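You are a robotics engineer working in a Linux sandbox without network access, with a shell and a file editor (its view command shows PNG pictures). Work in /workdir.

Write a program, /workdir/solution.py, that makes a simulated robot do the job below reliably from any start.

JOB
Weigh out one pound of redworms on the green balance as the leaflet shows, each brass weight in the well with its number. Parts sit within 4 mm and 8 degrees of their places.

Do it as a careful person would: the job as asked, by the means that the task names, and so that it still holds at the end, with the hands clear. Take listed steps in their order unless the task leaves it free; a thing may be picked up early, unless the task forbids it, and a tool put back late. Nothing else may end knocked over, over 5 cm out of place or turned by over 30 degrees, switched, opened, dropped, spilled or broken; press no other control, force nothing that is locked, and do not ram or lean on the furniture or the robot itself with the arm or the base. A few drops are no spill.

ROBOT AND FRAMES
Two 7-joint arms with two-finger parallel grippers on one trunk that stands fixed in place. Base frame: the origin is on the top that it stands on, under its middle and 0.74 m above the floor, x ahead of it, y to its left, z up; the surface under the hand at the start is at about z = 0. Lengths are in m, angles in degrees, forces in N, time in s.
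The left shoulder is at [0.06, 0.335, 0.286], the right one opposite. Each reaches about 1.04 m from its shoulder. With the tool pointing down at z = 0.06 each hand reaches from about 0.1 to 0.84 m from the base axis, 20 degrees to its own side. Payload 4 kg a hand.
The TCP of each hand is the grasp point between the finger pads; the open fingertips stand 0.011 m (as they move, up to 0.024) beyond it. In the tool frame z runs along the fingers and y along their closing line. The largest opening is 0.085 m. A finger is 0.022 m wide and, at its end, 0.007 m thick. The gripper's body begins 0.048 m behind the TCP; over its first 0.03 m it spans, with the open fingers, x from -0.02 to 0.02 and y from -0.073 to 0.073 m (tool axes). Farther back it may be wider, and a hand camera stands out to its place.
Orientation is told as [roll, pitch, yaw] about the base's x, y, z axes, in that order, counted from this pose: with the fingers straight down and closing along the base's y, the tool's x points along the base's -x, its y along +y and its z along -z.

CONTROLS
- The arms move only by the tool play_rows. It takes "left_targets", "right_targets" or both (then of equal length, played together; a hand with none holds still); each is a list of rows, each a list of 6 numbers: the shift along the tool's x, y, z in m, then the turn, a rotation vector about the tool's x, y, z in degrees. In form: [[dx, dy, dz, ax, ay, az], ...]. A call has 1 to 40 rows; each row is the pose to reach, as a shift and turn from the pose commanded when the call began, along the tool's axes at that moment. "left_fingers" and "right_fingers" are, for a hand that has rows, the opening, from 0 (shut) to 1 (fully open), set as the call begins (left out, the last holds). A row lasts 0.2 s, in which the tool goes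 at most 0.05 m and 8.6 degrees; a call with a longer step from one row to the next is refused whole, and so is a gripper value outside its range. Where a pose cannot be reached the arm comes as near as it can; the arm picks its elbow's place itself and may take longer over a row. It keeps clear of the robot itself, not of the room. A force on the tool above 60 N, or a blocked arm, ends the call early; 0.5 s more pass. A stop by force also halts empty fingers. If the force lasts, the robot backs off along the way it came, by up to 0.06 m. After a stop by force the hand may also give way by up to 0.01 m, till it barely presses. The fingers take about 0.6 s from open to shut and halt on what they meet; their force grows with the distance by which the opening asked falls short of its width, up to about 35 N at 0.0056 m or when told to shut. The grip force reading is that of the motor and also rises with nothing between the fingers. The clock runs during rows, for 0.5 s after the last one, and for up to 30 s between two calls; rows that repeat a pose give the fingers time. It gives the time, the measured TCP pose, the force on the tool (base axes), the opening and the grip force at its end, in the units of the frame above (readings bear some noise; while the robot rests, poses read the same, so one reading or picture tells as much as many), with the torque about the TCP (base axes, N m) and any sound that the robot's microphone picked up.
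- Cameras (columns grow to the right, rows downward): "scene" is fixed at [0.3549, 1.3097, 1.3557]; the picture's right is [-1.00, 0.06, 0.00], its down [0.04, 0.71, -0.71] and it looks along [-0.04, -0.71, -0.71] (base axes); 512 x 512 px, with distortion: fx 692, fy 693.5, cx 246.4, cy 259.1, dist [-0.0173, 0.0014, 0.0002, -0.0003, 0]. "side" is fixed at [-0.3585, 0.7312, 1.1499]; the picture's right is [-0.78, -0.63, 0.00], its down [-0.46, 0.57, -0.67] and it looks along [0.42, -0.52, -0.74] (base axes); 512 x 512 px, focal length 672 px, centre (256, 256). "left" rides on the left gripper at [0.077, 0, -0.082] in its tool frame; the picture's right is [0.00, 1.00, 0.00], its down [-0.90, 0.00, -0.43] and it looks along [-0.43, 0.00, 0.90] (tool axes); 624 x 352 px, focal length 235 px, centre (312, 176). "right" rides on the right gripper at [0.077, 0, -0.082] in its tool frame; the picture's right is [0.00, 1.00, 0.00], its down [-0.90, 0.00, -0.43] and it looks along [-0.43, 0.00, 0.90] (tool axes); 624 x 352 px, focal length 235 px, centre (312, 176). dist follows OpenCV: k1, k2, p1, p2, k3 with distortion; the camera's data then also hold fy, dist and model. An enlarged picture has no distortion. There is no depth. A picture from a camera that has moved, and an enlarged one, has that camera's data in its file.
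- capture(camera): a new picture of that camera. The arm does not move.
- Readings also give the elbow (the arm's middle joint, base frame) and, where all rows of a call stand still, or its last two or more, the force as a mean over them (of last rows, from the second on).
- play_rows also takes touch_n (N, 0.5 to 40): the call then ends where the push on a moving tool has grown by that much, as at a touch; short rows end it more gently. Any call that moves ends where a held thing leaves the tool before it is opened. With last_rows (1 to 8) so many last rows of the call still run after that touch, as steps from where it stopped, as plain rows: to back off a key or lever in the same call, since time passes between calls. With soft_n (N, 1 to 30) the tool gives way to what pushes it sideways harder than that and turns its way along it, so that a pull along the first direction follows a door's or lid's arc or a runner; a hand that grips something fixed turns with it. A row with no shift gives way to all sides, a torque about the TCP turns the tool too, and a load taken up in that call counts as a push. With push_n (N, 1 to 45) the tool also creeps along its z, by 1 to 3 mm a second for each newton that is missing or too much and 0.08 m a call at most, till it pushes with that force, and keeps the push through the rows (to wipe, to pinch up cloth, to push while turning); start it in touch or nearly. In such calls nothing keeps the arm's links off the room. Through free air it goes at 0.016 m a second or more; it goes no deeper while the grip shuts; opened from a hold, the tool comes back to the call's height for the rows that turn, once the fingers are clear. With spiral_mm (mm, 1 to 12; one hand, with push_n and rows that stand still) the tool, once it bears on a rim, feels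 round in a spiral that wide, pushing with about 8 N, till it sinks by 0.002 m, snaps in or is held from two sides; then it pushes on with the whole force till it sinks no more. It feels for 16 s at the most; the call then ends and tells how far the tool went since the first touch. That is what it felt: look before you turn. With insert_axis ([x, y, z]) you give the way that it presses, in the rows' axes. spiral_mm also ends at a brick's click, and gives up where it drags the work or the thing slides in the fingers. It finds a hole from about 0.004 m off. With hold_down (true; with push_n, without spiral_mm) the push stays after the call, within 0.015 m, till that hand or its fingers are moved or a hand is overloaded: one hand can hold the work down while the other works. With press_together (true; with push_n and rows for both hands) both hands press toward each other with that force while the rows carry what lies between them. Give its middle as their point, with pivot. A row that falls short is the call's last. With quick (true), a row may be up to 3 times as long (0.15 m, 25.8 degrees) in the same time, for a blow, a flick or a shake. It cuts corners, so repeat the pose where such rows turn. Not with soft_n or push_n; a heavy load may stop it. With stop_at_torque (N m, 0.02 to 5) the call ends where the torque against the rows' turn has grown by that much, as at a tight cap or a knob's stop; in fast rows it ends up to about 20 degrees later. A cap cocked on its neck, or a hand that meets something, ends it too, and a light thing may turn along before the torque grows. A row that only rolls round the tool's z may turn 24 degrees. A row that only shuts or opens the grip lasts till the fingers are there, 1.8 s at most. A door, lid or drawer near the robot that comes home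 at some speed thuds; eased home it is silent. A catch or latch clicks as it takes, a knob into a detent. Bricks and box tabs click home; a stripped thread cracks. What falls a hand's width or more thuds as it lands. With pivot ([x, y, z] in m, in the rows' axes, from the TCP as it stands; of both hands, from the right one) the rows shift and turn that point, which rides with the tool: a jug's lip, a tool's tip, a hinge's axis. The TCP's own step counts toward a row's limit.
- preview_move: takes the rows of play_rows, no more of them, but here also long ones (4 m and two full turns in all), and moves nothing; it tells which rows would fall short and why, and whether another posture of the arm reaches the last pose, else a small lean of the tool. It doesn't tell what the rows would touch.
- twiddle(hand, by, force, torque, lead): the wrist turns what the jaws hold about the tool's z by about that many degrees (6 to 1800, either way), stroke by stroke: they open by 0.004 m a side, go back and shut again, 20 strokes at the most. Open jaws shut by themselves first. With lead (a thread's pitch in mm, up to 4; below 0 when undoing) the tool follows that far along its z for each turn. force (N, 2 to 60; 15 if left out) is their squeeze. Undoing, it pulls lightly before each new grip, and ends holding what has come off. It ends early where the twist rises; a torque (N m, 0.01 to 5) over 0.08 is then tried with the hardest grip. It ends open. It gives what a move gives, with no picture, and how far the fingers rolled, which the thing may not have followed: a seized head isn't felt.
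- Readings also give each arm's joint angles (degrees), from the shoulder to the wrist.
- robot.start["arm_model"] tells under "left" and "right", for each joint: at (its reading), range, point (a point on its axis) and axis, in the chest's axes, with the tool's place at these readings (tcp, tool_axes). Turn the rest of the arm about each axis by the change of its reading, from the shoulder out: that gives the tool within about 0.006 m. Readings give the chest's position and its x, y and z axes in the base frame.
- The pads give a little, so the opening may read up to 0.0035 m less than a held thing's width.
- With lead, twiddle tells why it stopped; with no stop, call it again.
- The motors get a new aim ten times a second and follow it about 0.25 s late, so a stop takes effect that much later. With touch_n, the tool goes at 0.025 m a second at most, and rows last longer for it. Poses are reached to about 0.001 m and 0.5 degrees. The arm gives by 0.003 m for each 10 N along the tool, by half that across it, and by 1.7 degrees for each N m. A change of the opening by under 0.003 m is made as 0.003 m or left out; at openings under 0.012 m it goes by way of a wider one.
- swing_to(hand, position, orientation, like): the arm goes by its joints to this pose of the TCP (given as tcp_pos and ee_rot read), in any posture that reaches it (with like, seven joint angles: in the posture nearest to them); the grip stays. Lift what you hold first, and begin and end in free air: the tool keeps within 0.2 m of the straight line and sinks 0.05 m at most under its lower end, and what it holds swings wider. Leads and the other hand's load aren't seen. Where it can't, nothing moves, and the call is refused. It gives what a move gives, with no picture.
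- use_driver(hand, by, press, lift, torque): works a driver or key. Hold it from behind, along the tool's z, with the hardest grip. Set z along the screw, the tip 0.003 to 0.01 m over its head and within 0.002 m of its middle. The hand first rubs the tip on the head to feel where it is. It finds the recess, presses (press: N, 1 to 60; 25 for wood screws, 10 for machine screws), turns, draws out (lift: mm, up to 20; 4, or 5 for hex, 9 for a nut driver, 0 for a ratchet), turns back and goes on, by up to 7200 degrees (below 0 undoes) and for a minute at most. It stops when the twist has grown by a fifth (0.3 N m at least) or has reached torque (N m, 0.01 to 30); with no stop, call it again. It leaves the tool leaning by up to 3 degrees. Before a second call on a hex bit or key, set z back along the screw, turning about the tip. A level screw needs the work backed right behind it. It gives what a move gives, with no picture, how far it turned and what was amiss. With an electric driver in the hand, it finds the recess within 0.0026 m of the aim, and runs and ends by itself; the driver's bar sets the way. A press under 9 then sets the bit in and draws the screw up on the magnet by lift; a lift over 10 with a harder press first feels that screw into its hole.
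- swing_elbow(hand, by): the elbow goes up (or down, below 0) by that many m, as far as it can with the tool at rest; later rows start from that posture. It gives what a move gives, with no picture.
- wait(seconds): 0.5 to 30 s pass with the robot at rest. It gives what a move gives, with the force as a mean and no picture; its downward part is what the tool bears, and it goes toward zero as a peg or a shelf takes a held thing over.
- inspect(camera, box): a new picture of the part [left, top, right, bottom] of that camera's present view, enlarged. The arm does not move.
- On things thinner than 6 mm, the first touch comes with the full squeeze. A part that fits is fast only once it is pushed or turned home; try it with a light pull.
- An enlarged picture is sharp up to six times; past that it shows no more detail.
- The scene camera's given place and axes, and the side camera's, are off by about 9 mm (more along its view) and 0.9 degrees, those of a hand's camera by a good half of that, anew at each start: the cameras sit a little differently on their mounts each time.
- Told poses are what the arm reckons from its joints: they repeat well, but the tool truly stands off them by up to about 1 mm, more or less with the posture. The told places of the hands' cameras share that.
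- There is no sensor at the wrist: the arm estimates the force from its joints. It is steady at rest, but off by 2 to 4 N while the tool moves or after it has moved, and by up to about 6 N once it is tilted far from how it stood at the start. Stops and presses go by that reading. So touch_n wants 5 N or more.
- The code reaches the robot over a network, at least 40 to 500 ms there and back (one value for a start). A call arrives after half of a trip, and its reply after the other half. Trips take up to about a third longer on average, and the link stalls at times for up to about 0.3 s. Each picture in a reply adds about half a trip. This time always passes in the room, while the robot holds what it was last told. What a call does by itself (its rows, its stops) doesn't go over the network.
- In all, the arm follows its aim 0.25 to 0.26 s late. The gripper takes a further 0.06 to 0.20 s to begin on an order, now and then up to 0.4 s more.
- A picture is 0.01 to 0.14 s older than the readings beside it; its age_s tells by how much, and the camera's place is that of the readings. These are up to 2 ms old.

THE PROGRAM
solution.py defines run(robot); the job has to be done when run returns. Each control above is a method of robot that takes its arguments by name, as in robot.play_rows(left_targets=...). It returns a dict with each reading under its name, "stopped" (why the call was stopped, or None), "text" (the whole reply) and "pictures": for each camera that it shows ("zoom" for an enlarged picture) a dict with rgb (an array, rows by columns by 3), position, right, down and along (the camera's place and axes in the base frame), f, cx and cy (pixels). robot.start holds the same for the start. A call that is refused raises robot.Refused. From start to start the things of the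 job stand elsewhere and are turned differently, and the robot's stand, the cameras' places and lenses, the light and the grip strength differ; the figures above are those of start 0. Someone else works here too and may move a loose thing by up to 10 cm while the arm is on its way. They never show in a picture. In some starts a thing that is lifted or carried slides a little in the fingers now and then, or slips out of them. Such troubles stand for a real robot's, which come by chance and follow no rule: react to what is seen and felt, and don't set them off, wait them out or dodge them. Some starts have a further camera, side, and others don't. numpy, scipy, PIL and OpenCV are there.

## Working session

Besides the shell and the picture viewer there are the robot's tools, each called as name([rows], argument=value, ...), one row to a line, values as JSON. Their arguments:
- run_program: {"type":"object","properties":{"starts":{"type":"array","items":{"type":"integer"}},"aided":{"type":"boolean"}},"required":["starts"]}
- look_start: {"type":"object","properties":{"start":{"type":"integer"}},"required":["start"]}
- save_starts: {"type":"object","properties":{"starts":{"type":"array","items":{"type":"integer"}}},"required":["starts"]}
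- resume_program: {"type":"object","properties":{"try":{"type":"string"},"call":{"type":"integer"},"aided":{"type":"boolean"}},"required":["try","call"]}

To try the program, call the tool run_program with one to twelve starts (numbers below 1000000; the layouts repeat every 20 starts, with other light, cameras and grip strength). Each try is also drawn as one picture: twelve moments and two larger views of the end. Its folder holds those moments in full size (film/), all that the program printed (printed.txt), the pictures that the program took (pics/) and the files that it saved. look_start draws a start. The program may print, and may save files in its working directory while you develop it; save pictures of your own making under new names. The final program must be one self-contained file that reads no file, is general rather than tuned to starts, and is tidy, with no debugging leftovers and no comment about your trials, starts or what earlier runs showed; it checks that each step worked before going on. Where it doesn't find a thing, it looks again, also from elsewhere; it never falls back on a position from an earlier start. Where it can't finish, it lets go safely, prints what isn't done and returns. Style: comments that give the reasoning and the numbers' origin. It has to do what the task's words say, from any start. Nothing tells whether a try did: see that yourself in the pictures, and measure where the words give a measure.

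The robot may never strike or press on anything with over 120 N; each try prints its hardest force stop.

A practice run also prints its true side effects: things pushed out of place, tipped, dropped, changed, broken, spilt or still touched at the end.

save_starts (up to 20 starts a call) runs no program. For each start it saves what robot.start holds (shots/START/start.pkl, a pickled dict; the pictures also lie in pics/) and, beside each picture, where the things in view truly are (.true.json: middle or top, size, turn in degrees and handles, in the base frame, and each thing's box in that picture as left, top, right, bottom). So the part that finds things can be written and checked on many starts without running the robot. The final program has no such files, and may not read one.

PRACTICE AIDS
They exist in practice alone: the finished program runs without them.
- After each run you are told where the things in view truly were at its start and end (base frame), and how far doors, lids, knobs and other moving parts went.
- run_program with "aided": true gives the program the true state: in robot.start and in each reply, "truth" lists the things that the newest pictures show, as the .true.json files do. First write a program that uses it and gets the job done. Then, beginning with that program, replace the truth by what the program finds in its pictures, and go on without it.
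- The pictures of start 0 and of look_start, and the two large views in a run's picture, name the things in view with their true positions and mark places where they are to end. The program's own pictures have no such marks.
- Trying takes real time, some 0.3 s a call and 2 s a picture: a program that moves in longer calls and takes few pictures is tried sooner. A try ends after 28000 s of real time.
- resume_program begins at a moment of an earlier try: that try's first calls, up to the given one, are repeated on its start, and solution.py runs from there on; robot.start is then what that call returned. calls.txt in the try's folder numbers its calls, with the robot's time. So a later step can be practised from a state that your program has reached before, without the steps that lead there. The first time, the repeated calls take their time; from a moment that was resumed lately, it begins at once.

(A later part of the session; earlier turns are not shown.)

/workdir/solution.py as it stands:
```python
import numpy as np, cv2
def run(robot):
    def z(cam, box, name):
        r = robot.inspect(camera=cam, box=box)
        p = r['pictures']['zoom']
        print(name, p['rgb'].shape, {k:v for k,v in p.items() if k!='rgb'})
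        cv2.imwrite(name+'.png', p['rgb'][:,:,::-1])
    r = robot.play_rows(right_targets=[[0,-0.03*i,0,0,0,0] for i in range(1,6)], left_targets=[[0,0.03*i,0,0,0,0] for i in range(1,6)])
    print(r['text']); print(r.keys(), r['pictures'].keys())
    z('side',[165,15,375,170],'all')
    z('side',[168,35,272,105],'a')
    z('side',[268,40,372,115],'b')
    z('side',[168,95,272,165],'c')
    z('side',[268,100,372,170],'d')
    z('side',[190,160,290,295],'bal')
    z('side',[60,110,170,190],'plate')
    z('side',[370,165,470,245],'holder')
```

View /workdir/v/leaf.png

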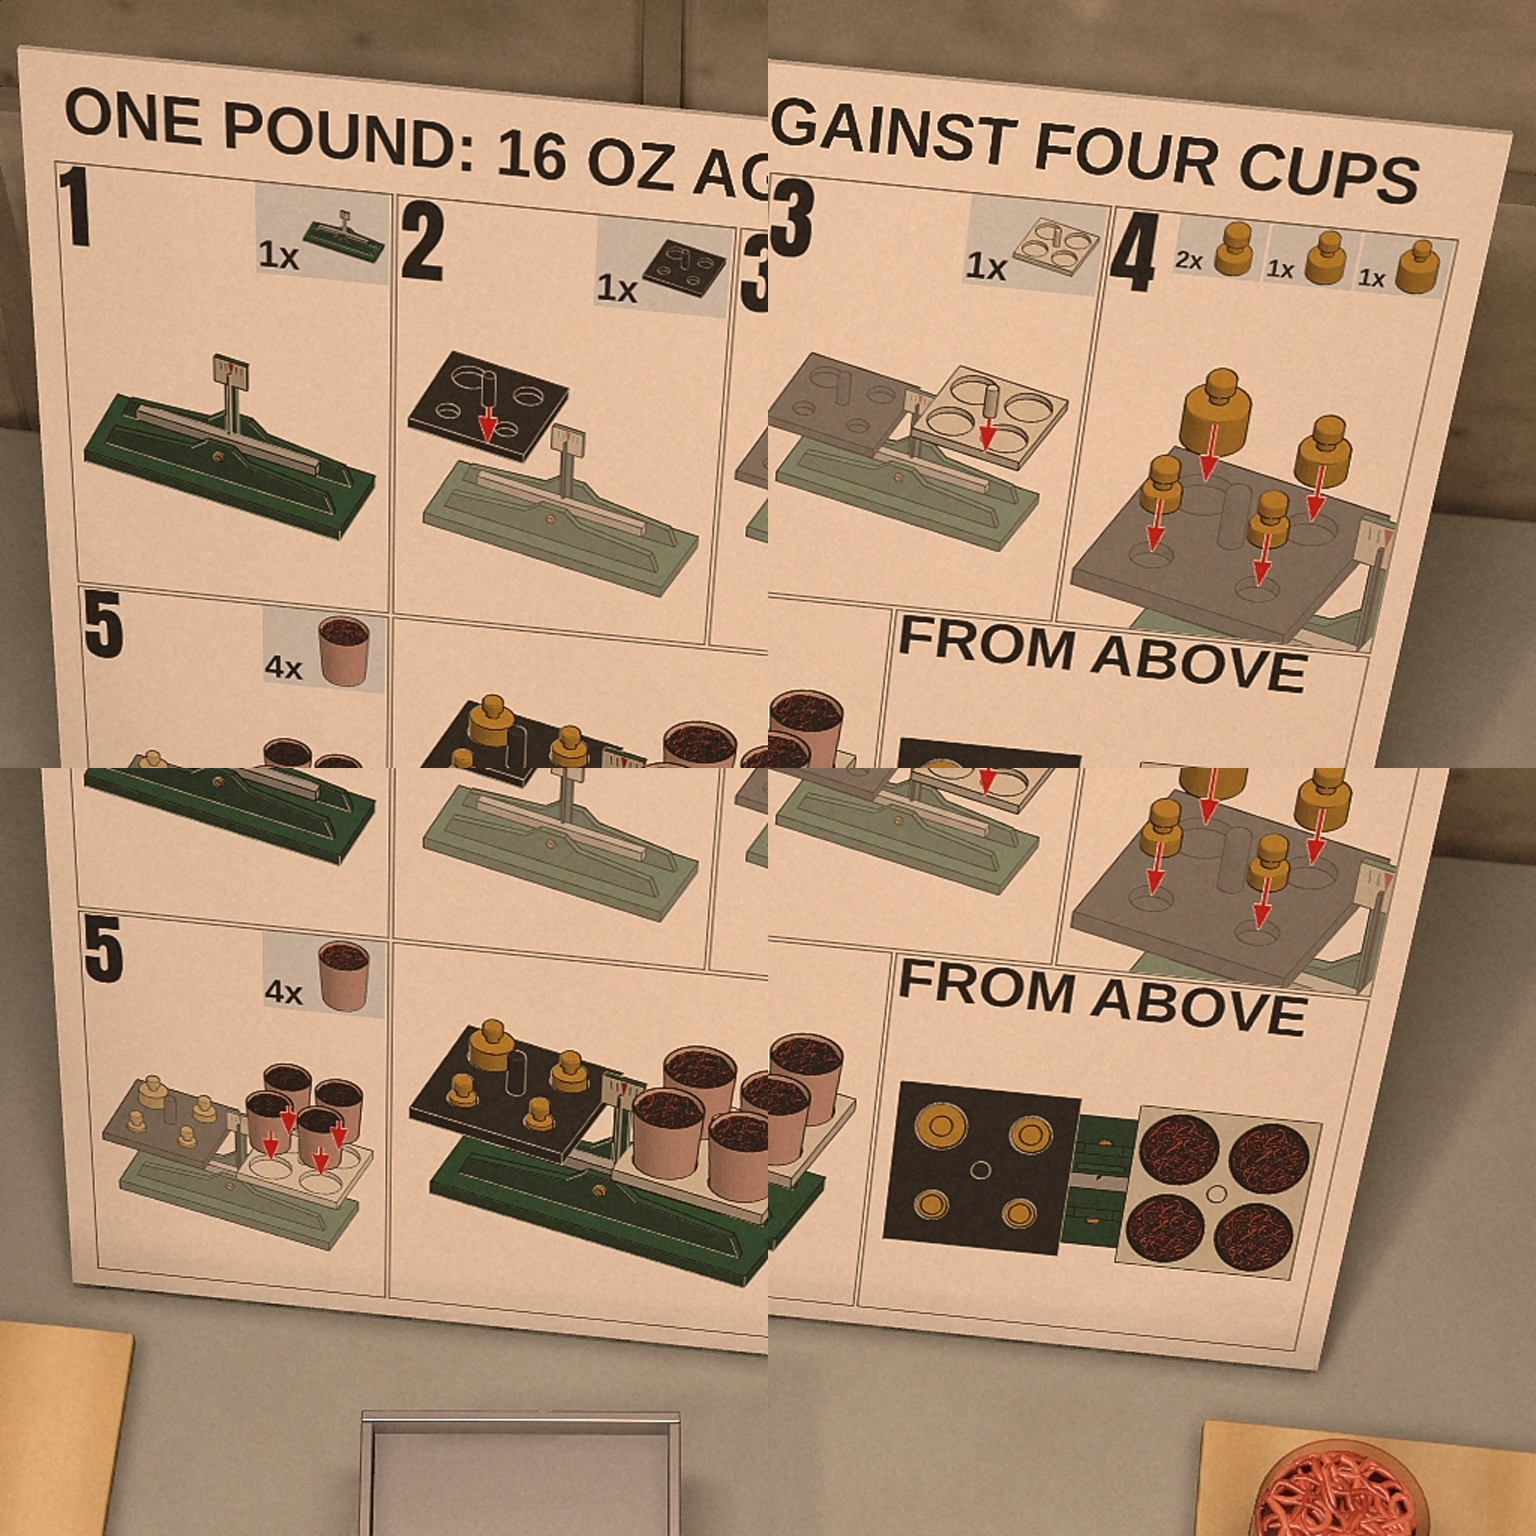

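View /workdir/v/parts.png

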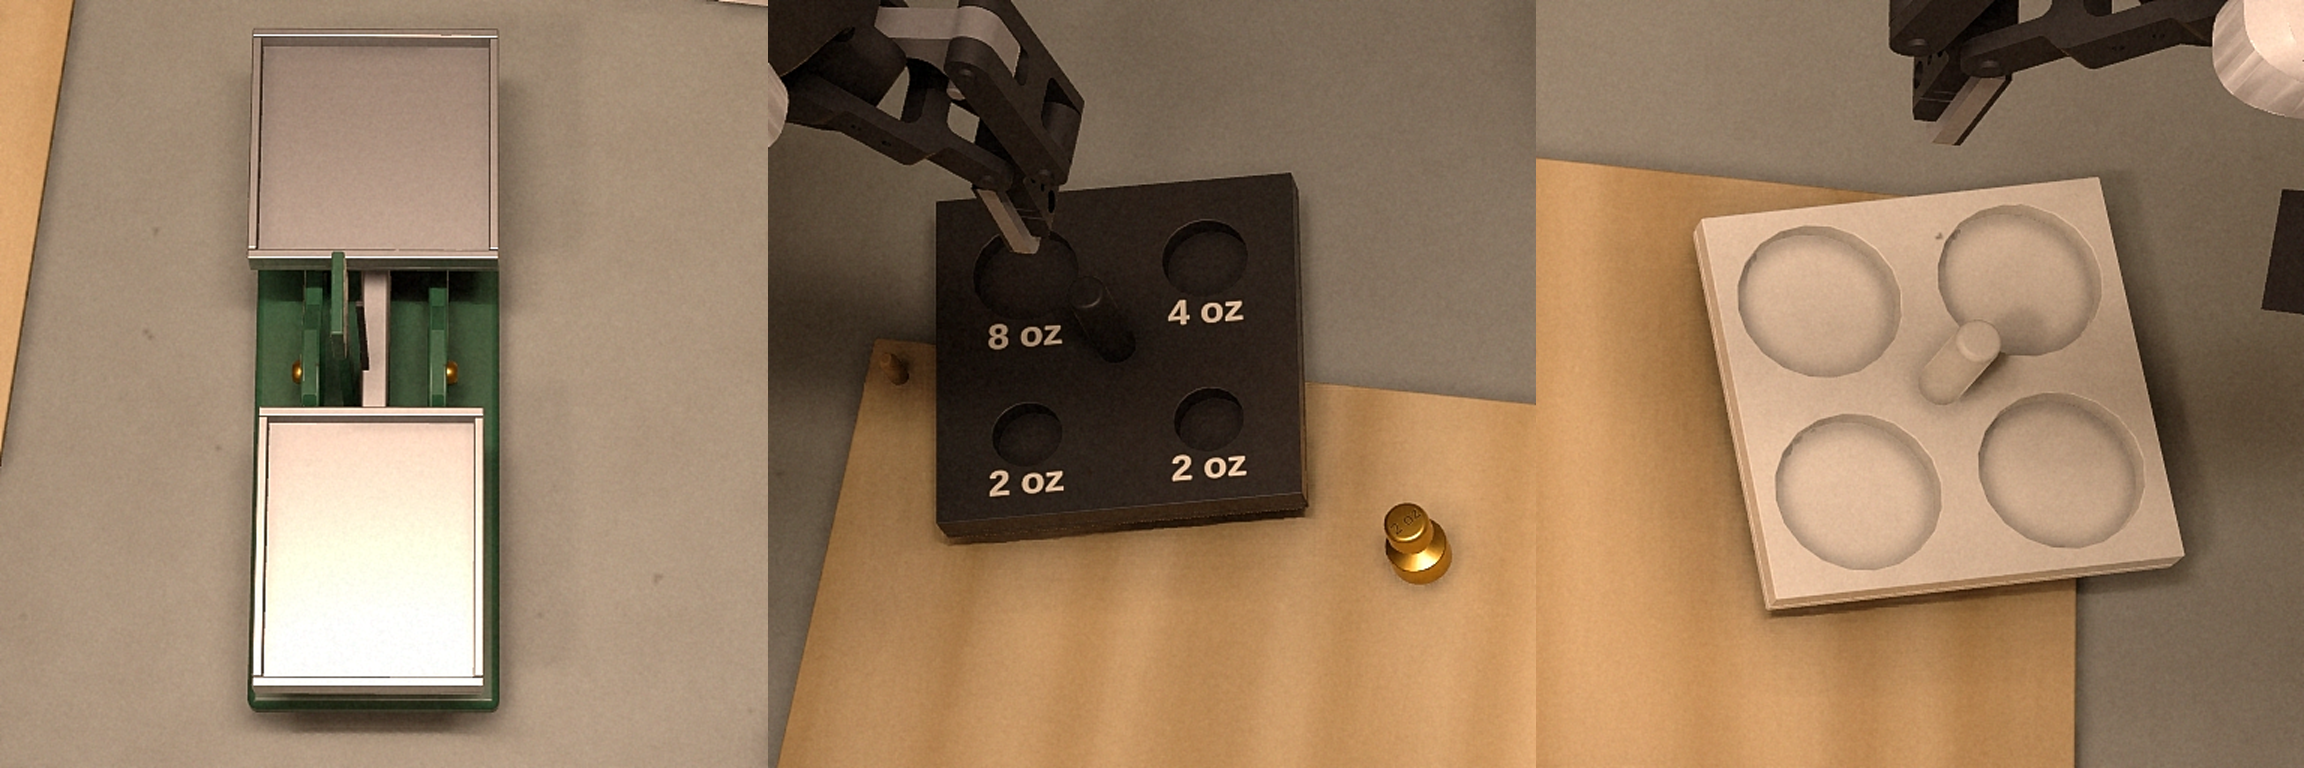

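```bash
cd /workdir; which gcc cc g++ clang; python3 -V; python3 -c "import numba" ; python3 -c "import matplotlib; print('mpl')"; python3 -c "import sklearn"; python3 -c "import torch"; python3 -c "
import pickle,numpy as np
from scipy.spatial.transform import Rotation as R
np.set_printoptions(precision=4,suppress=True,linewidth=200)
for s in range(20):
    st=pickle.load(open(f'shots/{s}/start.pkl','rb'))
    o=[]
    for h in ['left','right']:
        p=st['pictures'][h]
        Rt=R.from_euler('xyz',st[h+'_ee_rot'],degrees=True).as_matrix()@np.diag([-1,1,-1])
        o.append((Rt.T@(p['position']-st[h+'_tcp_pos']),Rt.T@p['along'],p['f'],p['cx'],p['cy'],p['rgb'].shape,'dist' in p))
    sc=st['pictures']['scene']
    print(s,*o[0],*o[1][2:], sc['f'],sc.get('model'),st['arm_model']['left']['point'][0],st['arm_model']['right']['point'][0], st['left_joint angles'], st['right_joint angles'])
"
```

```text
Python 3.13.15
0 [ 0.0764  0.     -0.081 ] [-0.4301  0.0013  0.9028] 235.0 312.0 176.0 (352, 624, 3) False 235.0 312.0 176.0 (352, 624, 3) False 692.0 radial [0.06, 0.33, -0.1283] [0.06, -0.33, -0.1283] [-2.9, 20.3, -38.2, 93.6, 13.2, 70.7, 142.1] [-41.0, 32.4, -80.3, 84.8, 31.8, 89.2, 142.0]
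1 [ 0.0767  0.0004 -0.0809] [-0.4321 -0.0015  0.9018] 235.0 312.0 176.0 (352, 624, 3) False 235.0 312.0 176.0 (352, 624, 3) False 520.3 radial [0.06, 0.33, -0.1283] [0.06, -0.33, -0.1283] [-10.6, 14.6, -40.4, 92.6, 9.7, 76.3, 148.9] [-22.8, 24.4, -31.8, 91.7, 13.5, 67.9, 168.2]
2 [ 0.0765 -0.0005 -0.0813] [-0.4306  0.      0.9025] 235.0 312.0 176.0 (352, 624, 3) False 235.0 312.0 176.0 (352, 624, 3) False 524.4 radial [0.06, 0.33, -0.1283] [0.06, -0.33, -0.1283] [2.9, 18.4, -30.5, 90.5, 9.6, 73.7, 145.2] [-27.7, 33.9, -65.0, 89.4, 31.4, 76.8, 139.1]
3 [ 0.0764  0.0001 -0.0812] [-0.43   -0.      0.9028] 235.0 312.0 176.0 (352, 624, 3) False 235.0 312.0 176.0 (352, 624, 3) False 692.0 radial [0.06, 0.33, -0.1283] [0.06, -0.33, -0.1283] [23.8, 37.8, -17.5, 50.4, 10.6, 93.2, 142.8] [34.0, 25.4, 57.0, 95.1, -22.3, 71.6, -152.5]
4 [ 0.0766  0.0002 -0.0813] [-0.429  -0.0002  0.9033] 235.0 312.0 176.0 (352, 624, 3) False 235.0 312.0 176.0 (352, 624, 3) False 557.2 radial [0.06, 0.33, -0.1283] [0.06, -0.33, -0.1283] [-67.5, 6.5, -5.0, 98.7, 0.6, 74.8, -117.6] [35.4, 16.9, -9.7, 86.2, 3.0, 77.1, 134.7]
5 [ 0.0782 -0.     -0.0808] [-0.4314  0.003   0.9022] 235.0 312.0 176.0 (352, 624, 3) False 235.0 312.0 176.0 (352, 624, 3) False 659.4 radial [0.06, 0.33, -0.1283] [0.06, -0.33, -0.1283] [-1.9, 2.6, 19.1, 98.2, -0.8, 79.3, -158.8] [48.2, 20.4, 2.6, 73.0, -0.9, 86.6, 134.3]
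6 [ 0.0765  0.     -0.0814] [-0.4307  0.0005  0.9026] 235.0 312.0 176.0 (352, 624, 3) False 235.0 312.0 176.0 (352, 624, 3) False 527.9 radial [0.06, 0.33, -0.1283] [0.06, -0.33, -0.1283] [-6.0, 18.3, -38.2, 96.4, 12.0, 69.5, 145.0] [-39.6, 33.2, -79.9, 85.3, 32.8, 88.4, 140.9]
7 [ 0.0773  0.0005 -0.081 ] [-0.4313 -0.0008  0.9022] 235.0 312.0 176.0 (352, 624, 3) False 235.0 312.0 176.0 (352, 624, 3) False 692.0 radial [0.06, 0.33, -0.1283] [0.06, -0.33, -0.1283] [8.7, 16.9, -24.4, 81.7, 7.0, 82.9, 147.0] [-33.7, 35.8, -72.0, 92.1, 34.7, 77.8, 137.3]
8 [ 0.0765 -0.0003 -0.0812] [-0.4299  0.0001  0.9029] 235.0 312.0 176.0 (352, 624, 3) False 235.0 312.0 176.0 (352, 624, 3) False 691.1 radial [0.06, 0.33, -0.1283] [0.06, -0.33, -0.1283] [-12.1, 24.0, -34.9, 90.6, 14.5, 69.8, 154.7] [-12.3, 16.0, -46.0, 85.9, 11.5, 82.9, 146.1]
9 [ 0.0774 -0.0002 -0.0812] [-0.4316 -0.0008  0.9022] 235.0 312.0 176.0 (352, 624, 3) False 235.0 312.0 176.0 (352, 624, 3) False 692.0 radial [0.06, 0.33, -0.1283] [0.06, -0.33, -0.1283] [10.8, 35.2, -31.2, 65.0, 17.5, 84.1, 141.0] [-43.9, 40.9, -85.1, 96.7, 41.3, 81.7, 133.0]
10 [ 0.0791 -0.0007 -0.0801] [-0.4297  0.0014  0.903 ] 235.0 312.0 176.0 (352, 624, 3) False 235.0 312.0 176.0 (352, 624, 3) False 465.9 radial [0.06, 0.33, -0.1283] [0.06, -0.33, -0.1283] [-15.8, 22.5, -56.7, 90.2, 19.1, 77.6, 137.0] [-19.4, 25.8, -48.2, 85.1, 19.4, 77.7, 149.9]
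11 [ 0.0773  0.0002 -0.0812] [-0.4307  0.0002  0.9025] 235.0 312.0 176.0 (352, 624, 3) False 235.0 312.0 176.0 (352, 624, 3) False 509.6 radial [0.06, 0.33, -0.1283] [0.06, -0.33, -0.1283] [1.2, 18.9, -33.8, 88.4, 10.7, 76.0, 143.8] [-33.3, 34.5, -76.7, 82.7, 33.6, 88.6, 138.3]
12 [ 0.0772 -0.0007 -0.0812] [-0.4304 -0.0016  0.9027] 235.0 312.0 176.0 (352, 624, 3) False 235.0 312.0 176.0 (352, 624, 3) False 521.2 radial [0.06, 0.33, -0.1283] [0.06, -0.33, -0.1283] [10.7, 24.4, -30.2, 85.3, 12.5, 73.6, 138.0] [-41.4, 40.5, -84.6, 93.9, 40.6, 83.5, 132.9]
13 [ 0.0772 -0.0004 -0.0814] [-0.4305 -0.0006  0.9027] 235.0 312.0 176.0 (352, 624, 3) False 235.0 312.0 176.0 (352, 624, 3) False 692.0 radial [0.06, 0.33, -0.1283] [0.06, -0.33, -0.1283] [-1.2, 8.7, -23.0, 89.9, 3.4, 82.1, 157.9] [-19.0, 30.7, -55.0, 83.5, 25.2, 78.8, 142.9]
14 [ 0.0763 -0.0006 -0.0788] [-0.4308  0.0004  0.9025] 235.0 312.0 176.0 (352, 624, 3) False 235.0 312.0 176.0 (352, 624, 3) False 602.4 radial [0.06, 0.33, -0.1283] [0.06, -0.33, -0.1283] [-27.5, 40.2, -73.0, 88.5, 38.9, 80.2, 131.5] [-11.0, 16.8, -46.0, 85.0, 12.1, 83.3, 144.9]
15 [ 0.0772  0.0005 -0.0815] [-0.4311 -0.0002  0.9023] 235.0 312.0 176.0 (352, 624, 3) False 235.0 312.0 176.0 (352, 624, 3) False 553.7 radial [0.06, 0.33, -0.1283] [0.06, -0.33, -0.1283] [19.0, 22.9, -20.4, 76.1, 7.9, 82.4, 141.0] [-34.1, 33.9, -78.2, 80.5, 33.1, 91.4, 139.2]
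16 [ 0.0763 -0.0006 -0.0811] [-0.4293 -0.0003  0.9032] 235.0 312.0 176.0 (352, 624, 3) False 235.0 312.0 176.0 (352, 624, 3) False 508.3 radial [0.06, 0.33, -0.1283] [0.06, -0.33, -0.1283] [-24.9, 6.6, 35.2, 99.9, -3.9, 74.8, -119.1] [56.2, 25.0, 36.7, 83.4, -15.2, 76.6, 161.4]
17 [ 0.0771 -0.0006 -0.0814] [-0.4297 -0.0006  0.9029] 235.0 312.0 176.0 (352, 624, 3) False 235.0 312.0 176.0 (352, 624, 3) False 692.0 radial [0.06, 0.33, -0.1283] [0.06, -0.33, -0.1283] [-48.3, 32.0, -96.8, 98.0, 31.8, 86.8, 128.3] [10.2, 35.9, -30.0, 71.2, 17.5, 77.3, 140.8]
18 [ 0.0766 -0.0003 -0.0812] [-0.4321 -0.0014  0.9018] 235.0 312.0 176.0 (352, 624, 3) False 235.0 312.0 176.0 (352, 624, 3) False 478.4 radial [0.06, 0.33, -0.1283] [0.06, -0.33, -0.1283] [48.6, 20.5, 2.5, 71.7, -0.5, 87.5, 133.9] [120.3, -40.3, 79.0, 97.5, 39.5, 91.3, 136.3]
19 [ 0.0768 -0.0004 -0.0814] [-0.4291 -0.0002  0.9032] 235.0 312.0 176.0 (352, 624, 3) False 235.0 312.0 176.0 (352, 624, 3) False 519.6 radial [0.06, 0.33, -0.1283] [0.06, -0.33, -0.1283] [-41.0, 24.2, 20.4, 80.4, -8.4, 76.9, -118.3] [21.6, 21.7, -15.7, 75.5, 5.8, 83.4, 143.2]which: no gcc in (/usr/local/sbin:/usr/local/bin:/usr/sbin:/usr/bin:/sbin:/bin)
which: no cc in (/usr/local/sbin:/usr/local/bin:/usr/sbin:/usr/bin:/sbin:/bin)
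which: no g++ in (/usr/local/sbin:/usr/local/bin:/usr/sbin:/usr/bin:/sbin:/bin)
which: no clang in (/usr/local/sbin:/usr/local/bin:/usr/sbin:/usr/bin:/sbin:/bin)
Traceback (most recent call last):
  File "<string>", line 1, in <module>
    import numba
ModuleNotFoundError: No module named 'numba'
Traceback (most recent call last):
  File "<string>", line 1, in <module>
    import matplotlib; print('mpl')
    ^^^^^^^^^^^^^^^^^
ModuleNotFoundError: No module named 'matplotlib'
Traceback (most recent call last):
  File "<string>", line 1, in <module>
    import sklearn
ModuleNotFoundError: No module named 'sklearn'
Traceback (most recent call last):
  File "<string>", line 1, in <module>
    import torch
ModuleNotFoundError: No module named 'torch'
```

View /workdir/v/scene_b.png

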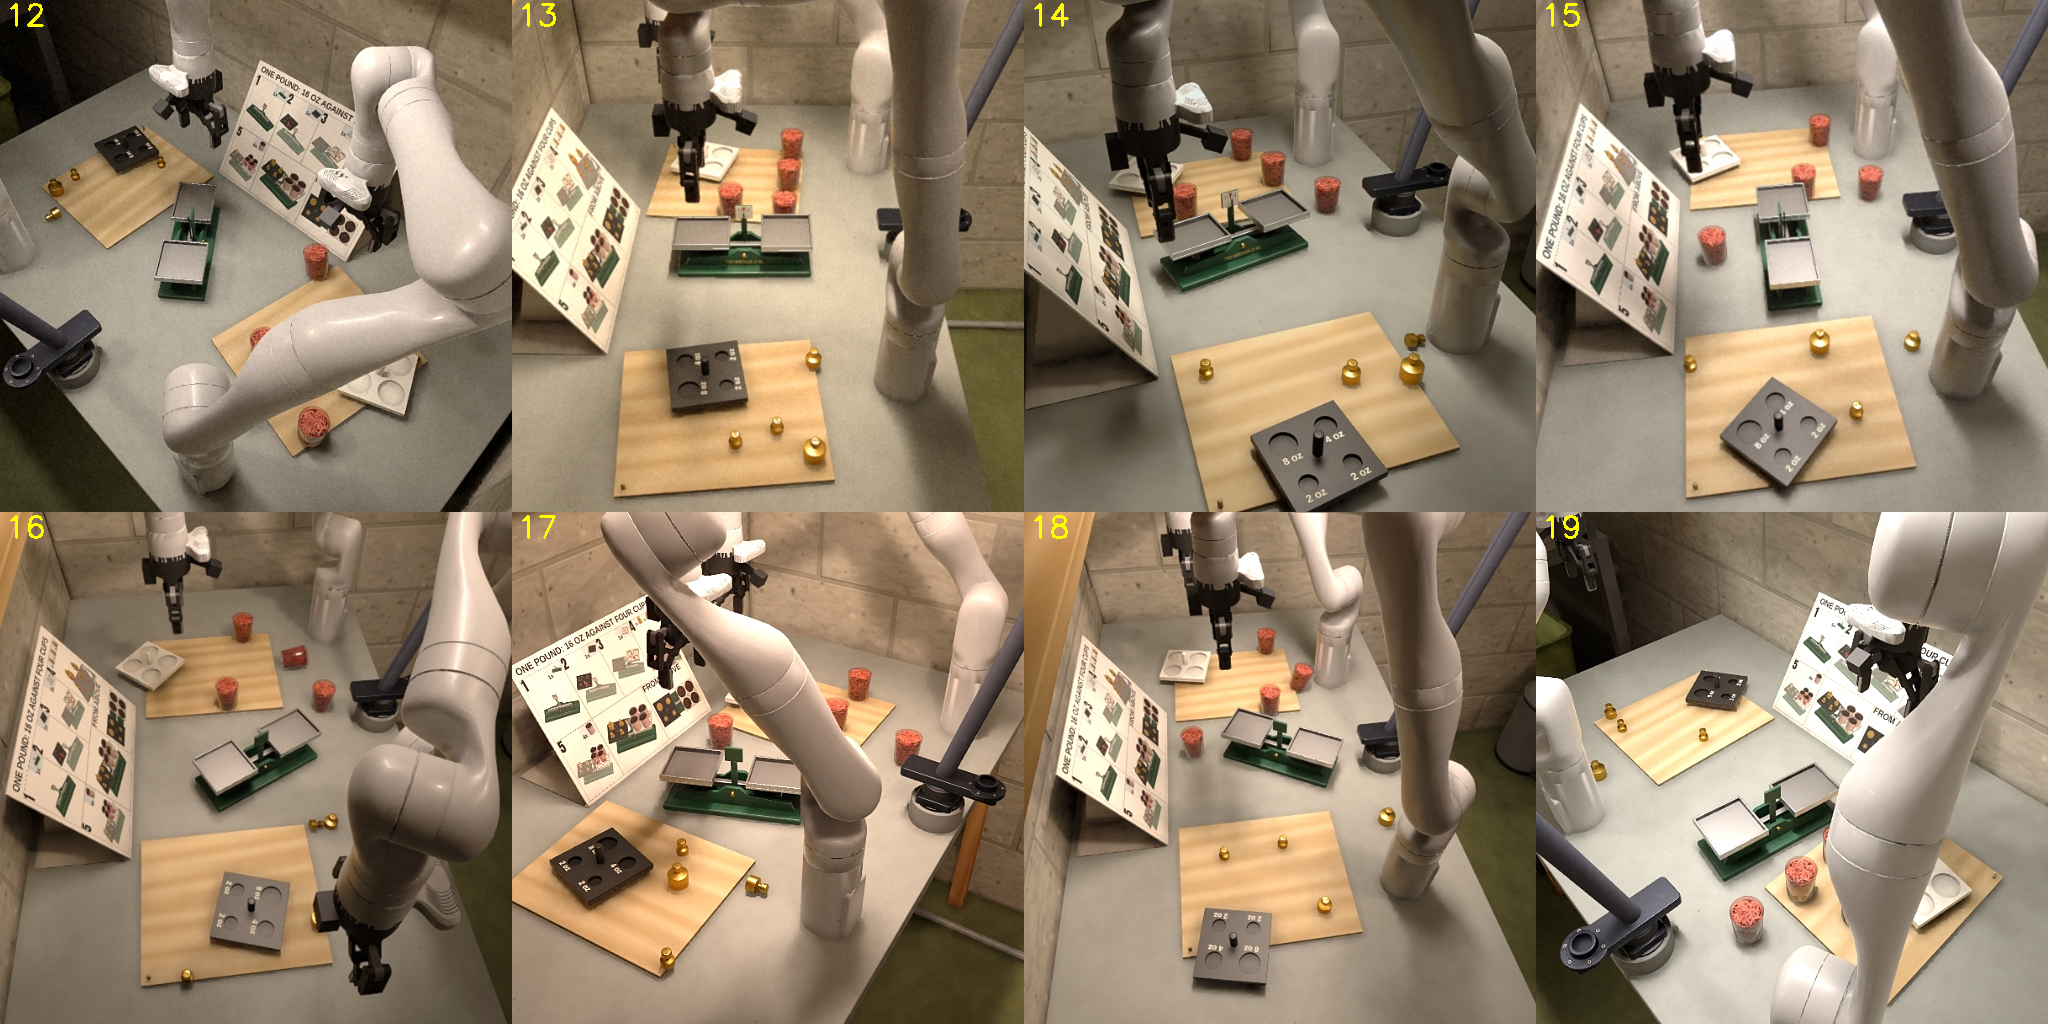

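```bash
mkdir -p /workdir/src /workdir/dev; cd /workdir
cat > dev/k0.py <<'E'
import numpy as np, cv2, pickle, json
from scipy.spatial.transform import Rotation as Rot
np.set_printoptions(precision=4,suppress=True,linewidth=200)
DOWN=np.diag([-1.,1,-1])
def pose(r,h):
    T=np.eye(4); T[:3,:3]=Rot.from_euler('xyz',r[h+'_ee_rot'],degrees=True).as_matrix()@DOWN; T[:3,3]=r[h+'_tcp_pos']; return T
def rpy(T): return Rot.from_matrix(T[:3,:3]@DOWN).as_euler('xyz',degrees=True).tolist()
def mk(p,yaw=0,pitch=0,roll=0):
    T=np.eye(4); T[:3,:3]=Rot.from_euler('xyz',[roll,pitch,yaw],degrees=True).as_matrix()@DOWN; T[:3,3]=p; return T
class X:
    def __init__(s,robot):
        s.r=robot; s.last=robot.start; s.log=[]
    def rows(s,h,T,fingers=None,step=0.03,**kw):
        T0=pose(s.last,h); D=np.linalg.inv(T0)@T; rv=Rot.from_matrix(D[:3,:3]).as_rotvec(degrees=True)
        n=int(max(1,np.ceil(np.linalg.norm(D[:3,3])/step),np.ceil(np.linalg.norm(rv)/8)))
        rows=[list(D[:3,3]*i/n)+list(rv*i/n) for i in range(1,n+1)]
        a={h+'_targets':rows}
        if fingers is not None: a[h+'_fingers']=fingers; a[h+'_targets']=rows+[rows[-1]]*3
        s.last=s.r.play_rows(**a,**kw); s.rep(h,T); return s.last
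    def swing(s,h,T,like=None):
        try:
            s.last=s.r.swing_to(hand=h,position=list(T[:3,3]),orientation=rpy(T),**({'like':list(like)} if like is not None else {}))
        except s.r.Refused as e: print('refused',e); return False
        s.rep(h,T); return True
    def rep(s,h,T):
        P=pose(s.last,h); D=np.linalg.inv(T)@P
        print(h,'t',s.last['time'],'err',(P[:3,3]-T[:3,3])*1000,Rot.from_matrix(D[:3,:3]).as_rotvec(degrees=True).round(1),s.last[h+'_joint angles'],s.last['stopped'])
    def shot(s,h,name,at=None,size=None):
        if at is None:
            r=s.r.capture(camera=h); p=r['pictures'][h]
        else:
            T=pose(s.last,h); C=T[:3,3]+T[:3,:3]@[0.077,0,-0.082]; Rc=T[:3,:3]@np.array([[0,1,0],[-.9025,0,-.4307],[-.4307,0,.9025]]).T
            c=Rc.T@(np.array(at)-C); u=312+235*c[0]/c[2]; v=176+235*c[1]/c[2]; w=235*size/2/c[2]
            r=s.r.inspect(camera=h,box=[int(max(0,u-w)),int(max(0,v-w)),int(min(624,u+w)),int(min(352,v+w))]); p=r['pictures']['zoom']
        s.log.append(dict(name=name,hand=h,pic=p,T=pose(s.last,h),width=s.last[h+'_width'],truth=r.get('truth'),reply={k:v for k,v in r.items() if k not in('pictures','truth')}))
        print(name,p['rgb'].shape,p['f'])
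        return r
    def look(s,h,at,dist,yaw,elev):
        # camera at dist from 'at', looking at it; elev = degrees off vertical
        R=mk([0,0,0],yaw,-(elev-25.5))[:3,:3]
        along=R@[-.4307,0,.9025]; C=np.array(at)-dist*along
        T=np.eye(4); T[:3,:3]=R; T[:3,3]=C-R@[0.077,0,-0.082]; return T
    def save(s): pickle.dump(s.log,open('log.pkl','wb'))
E
cat dev/k0.py > solution.py; cat >> solution.py <<'E'
def run(robot):
    x=X(robot)
    tr=robot.start['truth']
    print(type(tr))
    things=tr if isinstance(tr,list) else tr['things']
    B=[0.342,0.023,0.07]
    x.swing('right',mk([0.3,-0.42,0.3],0))
    for i,(yaw,el) in enumerate([(0,0),(-90,25),(-90,55),(-45,45),(-135,45)]):
        if x.swing('left',x.look('left',B,0.36,yaw,el)):
            x.shot('left',f'bal{i}',B,0.32)
            if i in (0,2): x.shot('left',f'balfull{i}')
            if i==2: x.shot('left',f'dial',B,0.12)
    P=[0.398,0.342,0.03]
    for i,(yaw,el) in enumerate([(0,0),(0,30),(90,30),(-90,60)]):
        if x.swing('left',x.look('left',P,0.3,yaw,el)): x.shot('left',f'plate{i}',P,0.19)
    for n,W in [('w8',[0.217,0.486,0.031]),('w2',[0.342,0.466,0.024]),('w4',[0.211,0.299,0.027])]:
        for i,(yaw,el) in enumerate([(180,25),(-130,55)]):
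            if x.swing('left',x.look('left',W,0.25,yaw if n!='w4' else yaw+(0 if i==0 else -20),el)): x.shot('left',f'{n}_{i}',W,0.065)
    x.swing('left',mk([0.35,0.42,0.3],0))
    P=[0.448,-0.311,0.03]
    for i,(yaw,el) in enumerate([(0,0),(0,30),(-90,30),(-90,60)]):
        if x.swing('right',x.look('right',P,0.3,yaw,el)): x.shot('right',f'holder{i}',P,0.19)
    W=[0.238,-0.352,0.041]
    for i,(yaw,el) in enumerate([(180,0),(180,30),(150,55)]):
        if x.swing('right',x.look('right',W,0.27,yaw,el)): x.shot('right',f'cup{i}',W,0.1)
    x.save()
E
```

```text
(no output)
```

run_program(starts=[13], aided=true)

```text
start 13: the program ran to its end; ended at 108 s after 48 calls; force stops 0; side effects: none; picture: runs/003_start13/film.png
truly, at the start (base frame, m): green counter balance middle [0.342, 0.023, 0.069], turned -179.0 degrees; black weight plate middle [0.398, 0.342, 0.04], turned -79.0 degrees; white cup holder middle [0.448, -0.311, 0.04], turned -109.0 degrees; eight ounce weight middle [0.217, 0.486, 0.031], turned 5.0 degrees; four ounce weight middle [0.211, 0.299, 0.027], turned 37.0 degrees; two ounce weight middle [0.276, 0.44, 0.024], turned -67.0 degrees; two ounce weight middle [0.342, 0.466, 0.024], turned -87.0 degrees; redworm portion middle [0.377, -0.128, 0.041], turned 91.0 degrees; redworm portion middle [0.259, -0.102, 0.041], turned 100.0 degrees; redworm portion middle [0.248, -0.228, 0.041], turned -116.0 degrees; redworm portion middle [0.238, -0.352, 0.041], turned -57.0 degrees; portions board middle [0.387, -0.247, 0.012], turned -95.0 degrees; left pan carrier middle [0.427, 0.025, 0.072], turned to 0.0 degrees (shut -5.0, open 5.0); balance beam middle [0.342, 0.023, 0.046], turned to -0.0 degrees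 (shut -2.0, open 2.0); right pan carrier middle [0.257, 0.021, 0.072], turned to 0.0 degrees (shut -5.0, open 5.0); leaflet middle [0.68, 0.07, 0.133], turned -90.0 degrees
truly, at the end (base frame, m): green counter balance middle [0.342, 0.023, 0.069], turned -179.0 degrees; black weight plate middle [0.398, 0.342, 0.04], turned -79.0 degrees; white cup holder middle [0.448, -0.311, 0.04], turned -109.0 degrees; eight ounce weight middle [0.217, 0.486, 0.031], turned 5.0 degrees; four ounce weight middle [0.211, 0.299, 0.027], turned 37.0 degrees; two ounce weight middle [0.276, 0.44, 0.024], turned -67.0 degrees; two ounce weight middle [0.342, 0.466, 0.024], turned -87.0 degrees; redworm portion middle [0.377, -0.128, 0.041], turned 91.0 degrees; redworm portion middle [0.259, -0.102, 0.041], turned 100.0 degrees; redworm portion middle [0.248, -0.228, 0.041], turned -116.0 degrees; redworm portion middle [0.238, -0.352, 0.041], turned -57.0 degrees; portions board middle [0.387, -0.247, 0.012], turned -95.0 degrees; weights board middle [0.369, 0.402, 0.012], turned -84.0 degrees; right pan carrier middle [0.257, 0.021, 0.072], turned to 0.0 degrees (shut -5.0, open 5.0); balance beam middle [0.342, 0.023, 0.046], turned to -0.0 degrees (shut -2.0, open 2.0)
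truly, parts that move: left pan carrier turns from -5 (shut) to 5 (open) degrees: 0 at the start, 0 to 0 on the way, 0 at the end; balance beam turns from -2 (shut) to 2 (open) degrees: -0 at the start, -0 to -0 on the way, -0 at the end; right pan carrier turns from -5 (shut) to 5 (open) degrees: 0 at the start, 0 to 0 on the way, 0 at the end
42.2, -41.6, 129.6, -43.9, 75.9, -117.2] None
bal3 (352, 624, 3) 395.8
left t 31.9 err [ 0.6412 -0.1588 -0.1133] [ 0.1 -0.1 -0.2] [13.2, 26.0, -2.6, 82.5, -15.9, 81.8, -57.1] None
bal4 (352, 624, 3) 395.8
left t 38.0 err [-0.035  0.6    0.26 ] [-0.1  0.  -0. ] [29.1, 39.8, 53.7, 85.5, -20.9, 94.0, -152.8] None
plate0 (352, 624, 3) 555.2
left t 42.0 err [-0.1418 -0.2     0.0282] [0.  0.2 0. ] [90.8, 14.2, 110.2, 128.3, -18.3, 54.0, -150.0] None
plate1 (352, 624, 3) 559.0
left t 53.8 err [0.1    0.2582 0.2282] [-0.  -0.1 -0.1] [-20.3, 16.2, -41.3, 111.0, 17.3, 59.5, 60.7] None
plate2 (352, 624, 3) 559.0
left t 59.1 err [ 0.3     0.5632 -0.7817] [-0.   0.1  0.2] [-28.5, 37.6, 25.7, 97.8, -35.6, 81.0, -20.1] None
plate3 (352, 624, 3) 555.2
left t 63.3 err [-0.2205  0.2     0.0128] [-0.   0.   0.1] [-53.6, 2.9, -13.5, 132.0, 0.6, 44.8, 39.8] None
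w8_0 (352, 624, 3) 1356.2
left t 66.3 err [0.278  0.07   0.2003] [-0.1  0.1  0.2] [-40.1, 35.5, 11.5, 98.8, -6.3, 75.9, 4.7] None
w8_1 (352, 624, 3) 1356.2
left t 69.1 err [-0.2205  0.1    -0.1872] [ 0.2  0.1 -0. ] [-26.5, 14.9, -3.2, 118.4, 1.1, 46.1, 22.6] None
w2_0 (352, 624, 3) 1356.2
left t 72.4 err [-0.222   0.07   -0.3997] [ 0.  -0.1 -0. ] [-37.4, 44.6, -1.3, 80.9, -5.9, 83.4, -11.6] None
w2_1 (352, 624, 3) 1356.2
left t 76.2 err [-0.3205  0.2    -0.3872] [ 0. -0. -0.] [-44.8, -6.9, -47.6, 139.9, -7.3, 44.5, 2.5] None
w4_0 (352, 624, 3) 1356.2
left t 79.1 err [-0.2704 -0.2112 -0.4997] [-0.2  0.2  0. ] [-23.7, 28.0, -12.2, 116.3, -3.8, 64.2, -16.1] None
w4_1 (352, 624, 3) 1356.2
left t 85.6 err [-0.2 -0.1  0.2] [0.1 0.1 0.2] [-129.0, -31.5, -73.6, 105.9, -30.2, 84.8, -118.7] None
right t 91.0 err [-0.335  0.6    0.06 ] [0.2 0.2 0.1] [-22.8, 49.1, -53.3, 71.0, 26.5, 100.4, 152.1] None
holder0 (352, 624, 3) 555.2
right t 94.3 err [0.1582 0.1    0.0282] [-0.1  0.1  0. ] [-59.1, 34.3, -91.6, 118.0, 41.0, 65.1, 129.8] None
holder1 (352, 624, 3) 555.2
right t 98.8 err [0.     0.2418 0.0282] [ 0.2 -0.2 -0.1] [3.0, 19.9, -17.1, 101.7, 11.6, 61.4, 65.1] None
holder2 (352, 624, 3) 555.2
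right t 101.7 err [-0.2     0.1632  0.1183] [-0.2  0.1  0. ] [35.6, 40.8, -9.8, 88.0, 30.8, 79.6, 32.3] None
holder3 (352, 624, 3) 555.2
refused it found no way there; nothing moved
right t 105.0 err [0.2472 0.1    0.106 ] [ 0.  -0.1  0.2] [2.4, 1.4, 7.8, 127.8, 0.3, 55.4, 5.0] None
cup1 (352, 624, 3) 950.9
right t 107.5 err [-0.4606  0.104  -0.0679] [ 0.1 -0.2 -0.3] [-20.7, 30.1, 0.4, 103.9, -4.8, 75.4, -6.2] None
cup2 (352, 624, 3) 950.9
```

```bash
cd /workdir; cat > dev/mont.py <<'E'
import sys,pickle,cv2,numpy as np
def montage(ims,cols,out=None):
    h=max(i.shape[0] for i in ims); w=max(i.shape[1] for i in ims)
    ims=[cv2.copyMakeBorder(i,0,h-i.shape[0],0,w-i.shape[1],0) for i in ims]
    while len(ims)%cols: ims.append(np.zeros((h,w,3),np.uint8))
    m=np.vstack([np.hstack(ims[i:i+cols]) for i in range(0,len(ims),cols)])
    if out: cv2.imwrite(out,m)
    return m
def label(im,t):
    im=np.ascontiguousarray(im); cv2.putText(im,t,(3,16),0,0.55,(0,255,255),1,cv2.LINE_AA); return im
if __name__=='__main__':
    L=pickle.load(open(sys.argv[1],'rb')); pre=sys.argv[2].split(',')
    montage([label(e['pic']['rgb'][:,:,::-1].copy(),e['name']) for e in L if any(e['name'].startswith(p) for p in pre)],int(sys.argv[3]),'v/m.png')
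E
python3 dev/mont.py runs/003_start13/log.pkl bal,dial 3; cp v/m.png v/m1.png; python3 dev/mont.py runs/003_start13/log.pkl plate,holder,w,cup 3; head -12 runs/003_start13/printed.txt
```

```text
<class 'list'>
right t 5.0 err [ 8.   2.6 52.9] [ 4.8 -8.7  4.1] [79.1, -38.4, 45.2, 111.7, 35.6, 92.9, 139.2] stopped (right hand): the arm was blocked (upper arm on something outside); the commanded pose is now the measured one
left t 7.2 err [-0.0226 -0.2     0.0598] [0.1 0.  0. ] [21.7, 35.7, -25.2, 62.3, -3.5, 103.1, 134.7] None
bal0 (352, 624, 3) 395.8
balfull0 (352, 624, 3) 235.0
left t 19.7 err [-0.1     0.3706 -0.0719] [ 0.2 -0.1  0.2] [-86.2, -39.7, -78.2, 94.6, -38.4, 94.0, -81.6] None
bal1 (352, 624, 3) 395.8
left t 23.2 err [-0.1    -0.1427 -0.4748] [ 0.1 -0.1  0. ] [-36.5, 6.8, -32.2, 122.2, -30.8, 58.6, -67.7] None
bal2 (352, 624, 3) 395.8
balfull2 (352, 624, 3) 235.0
dial (352, 624, 3) 1047.2
left t 27.7 err [0.3588 0.2412 0.1867] [ 0.   0.1 -0.3] [-46.1, -42.2, -41.6, 129.6, -43.9, 75.9, -117.2] None
```

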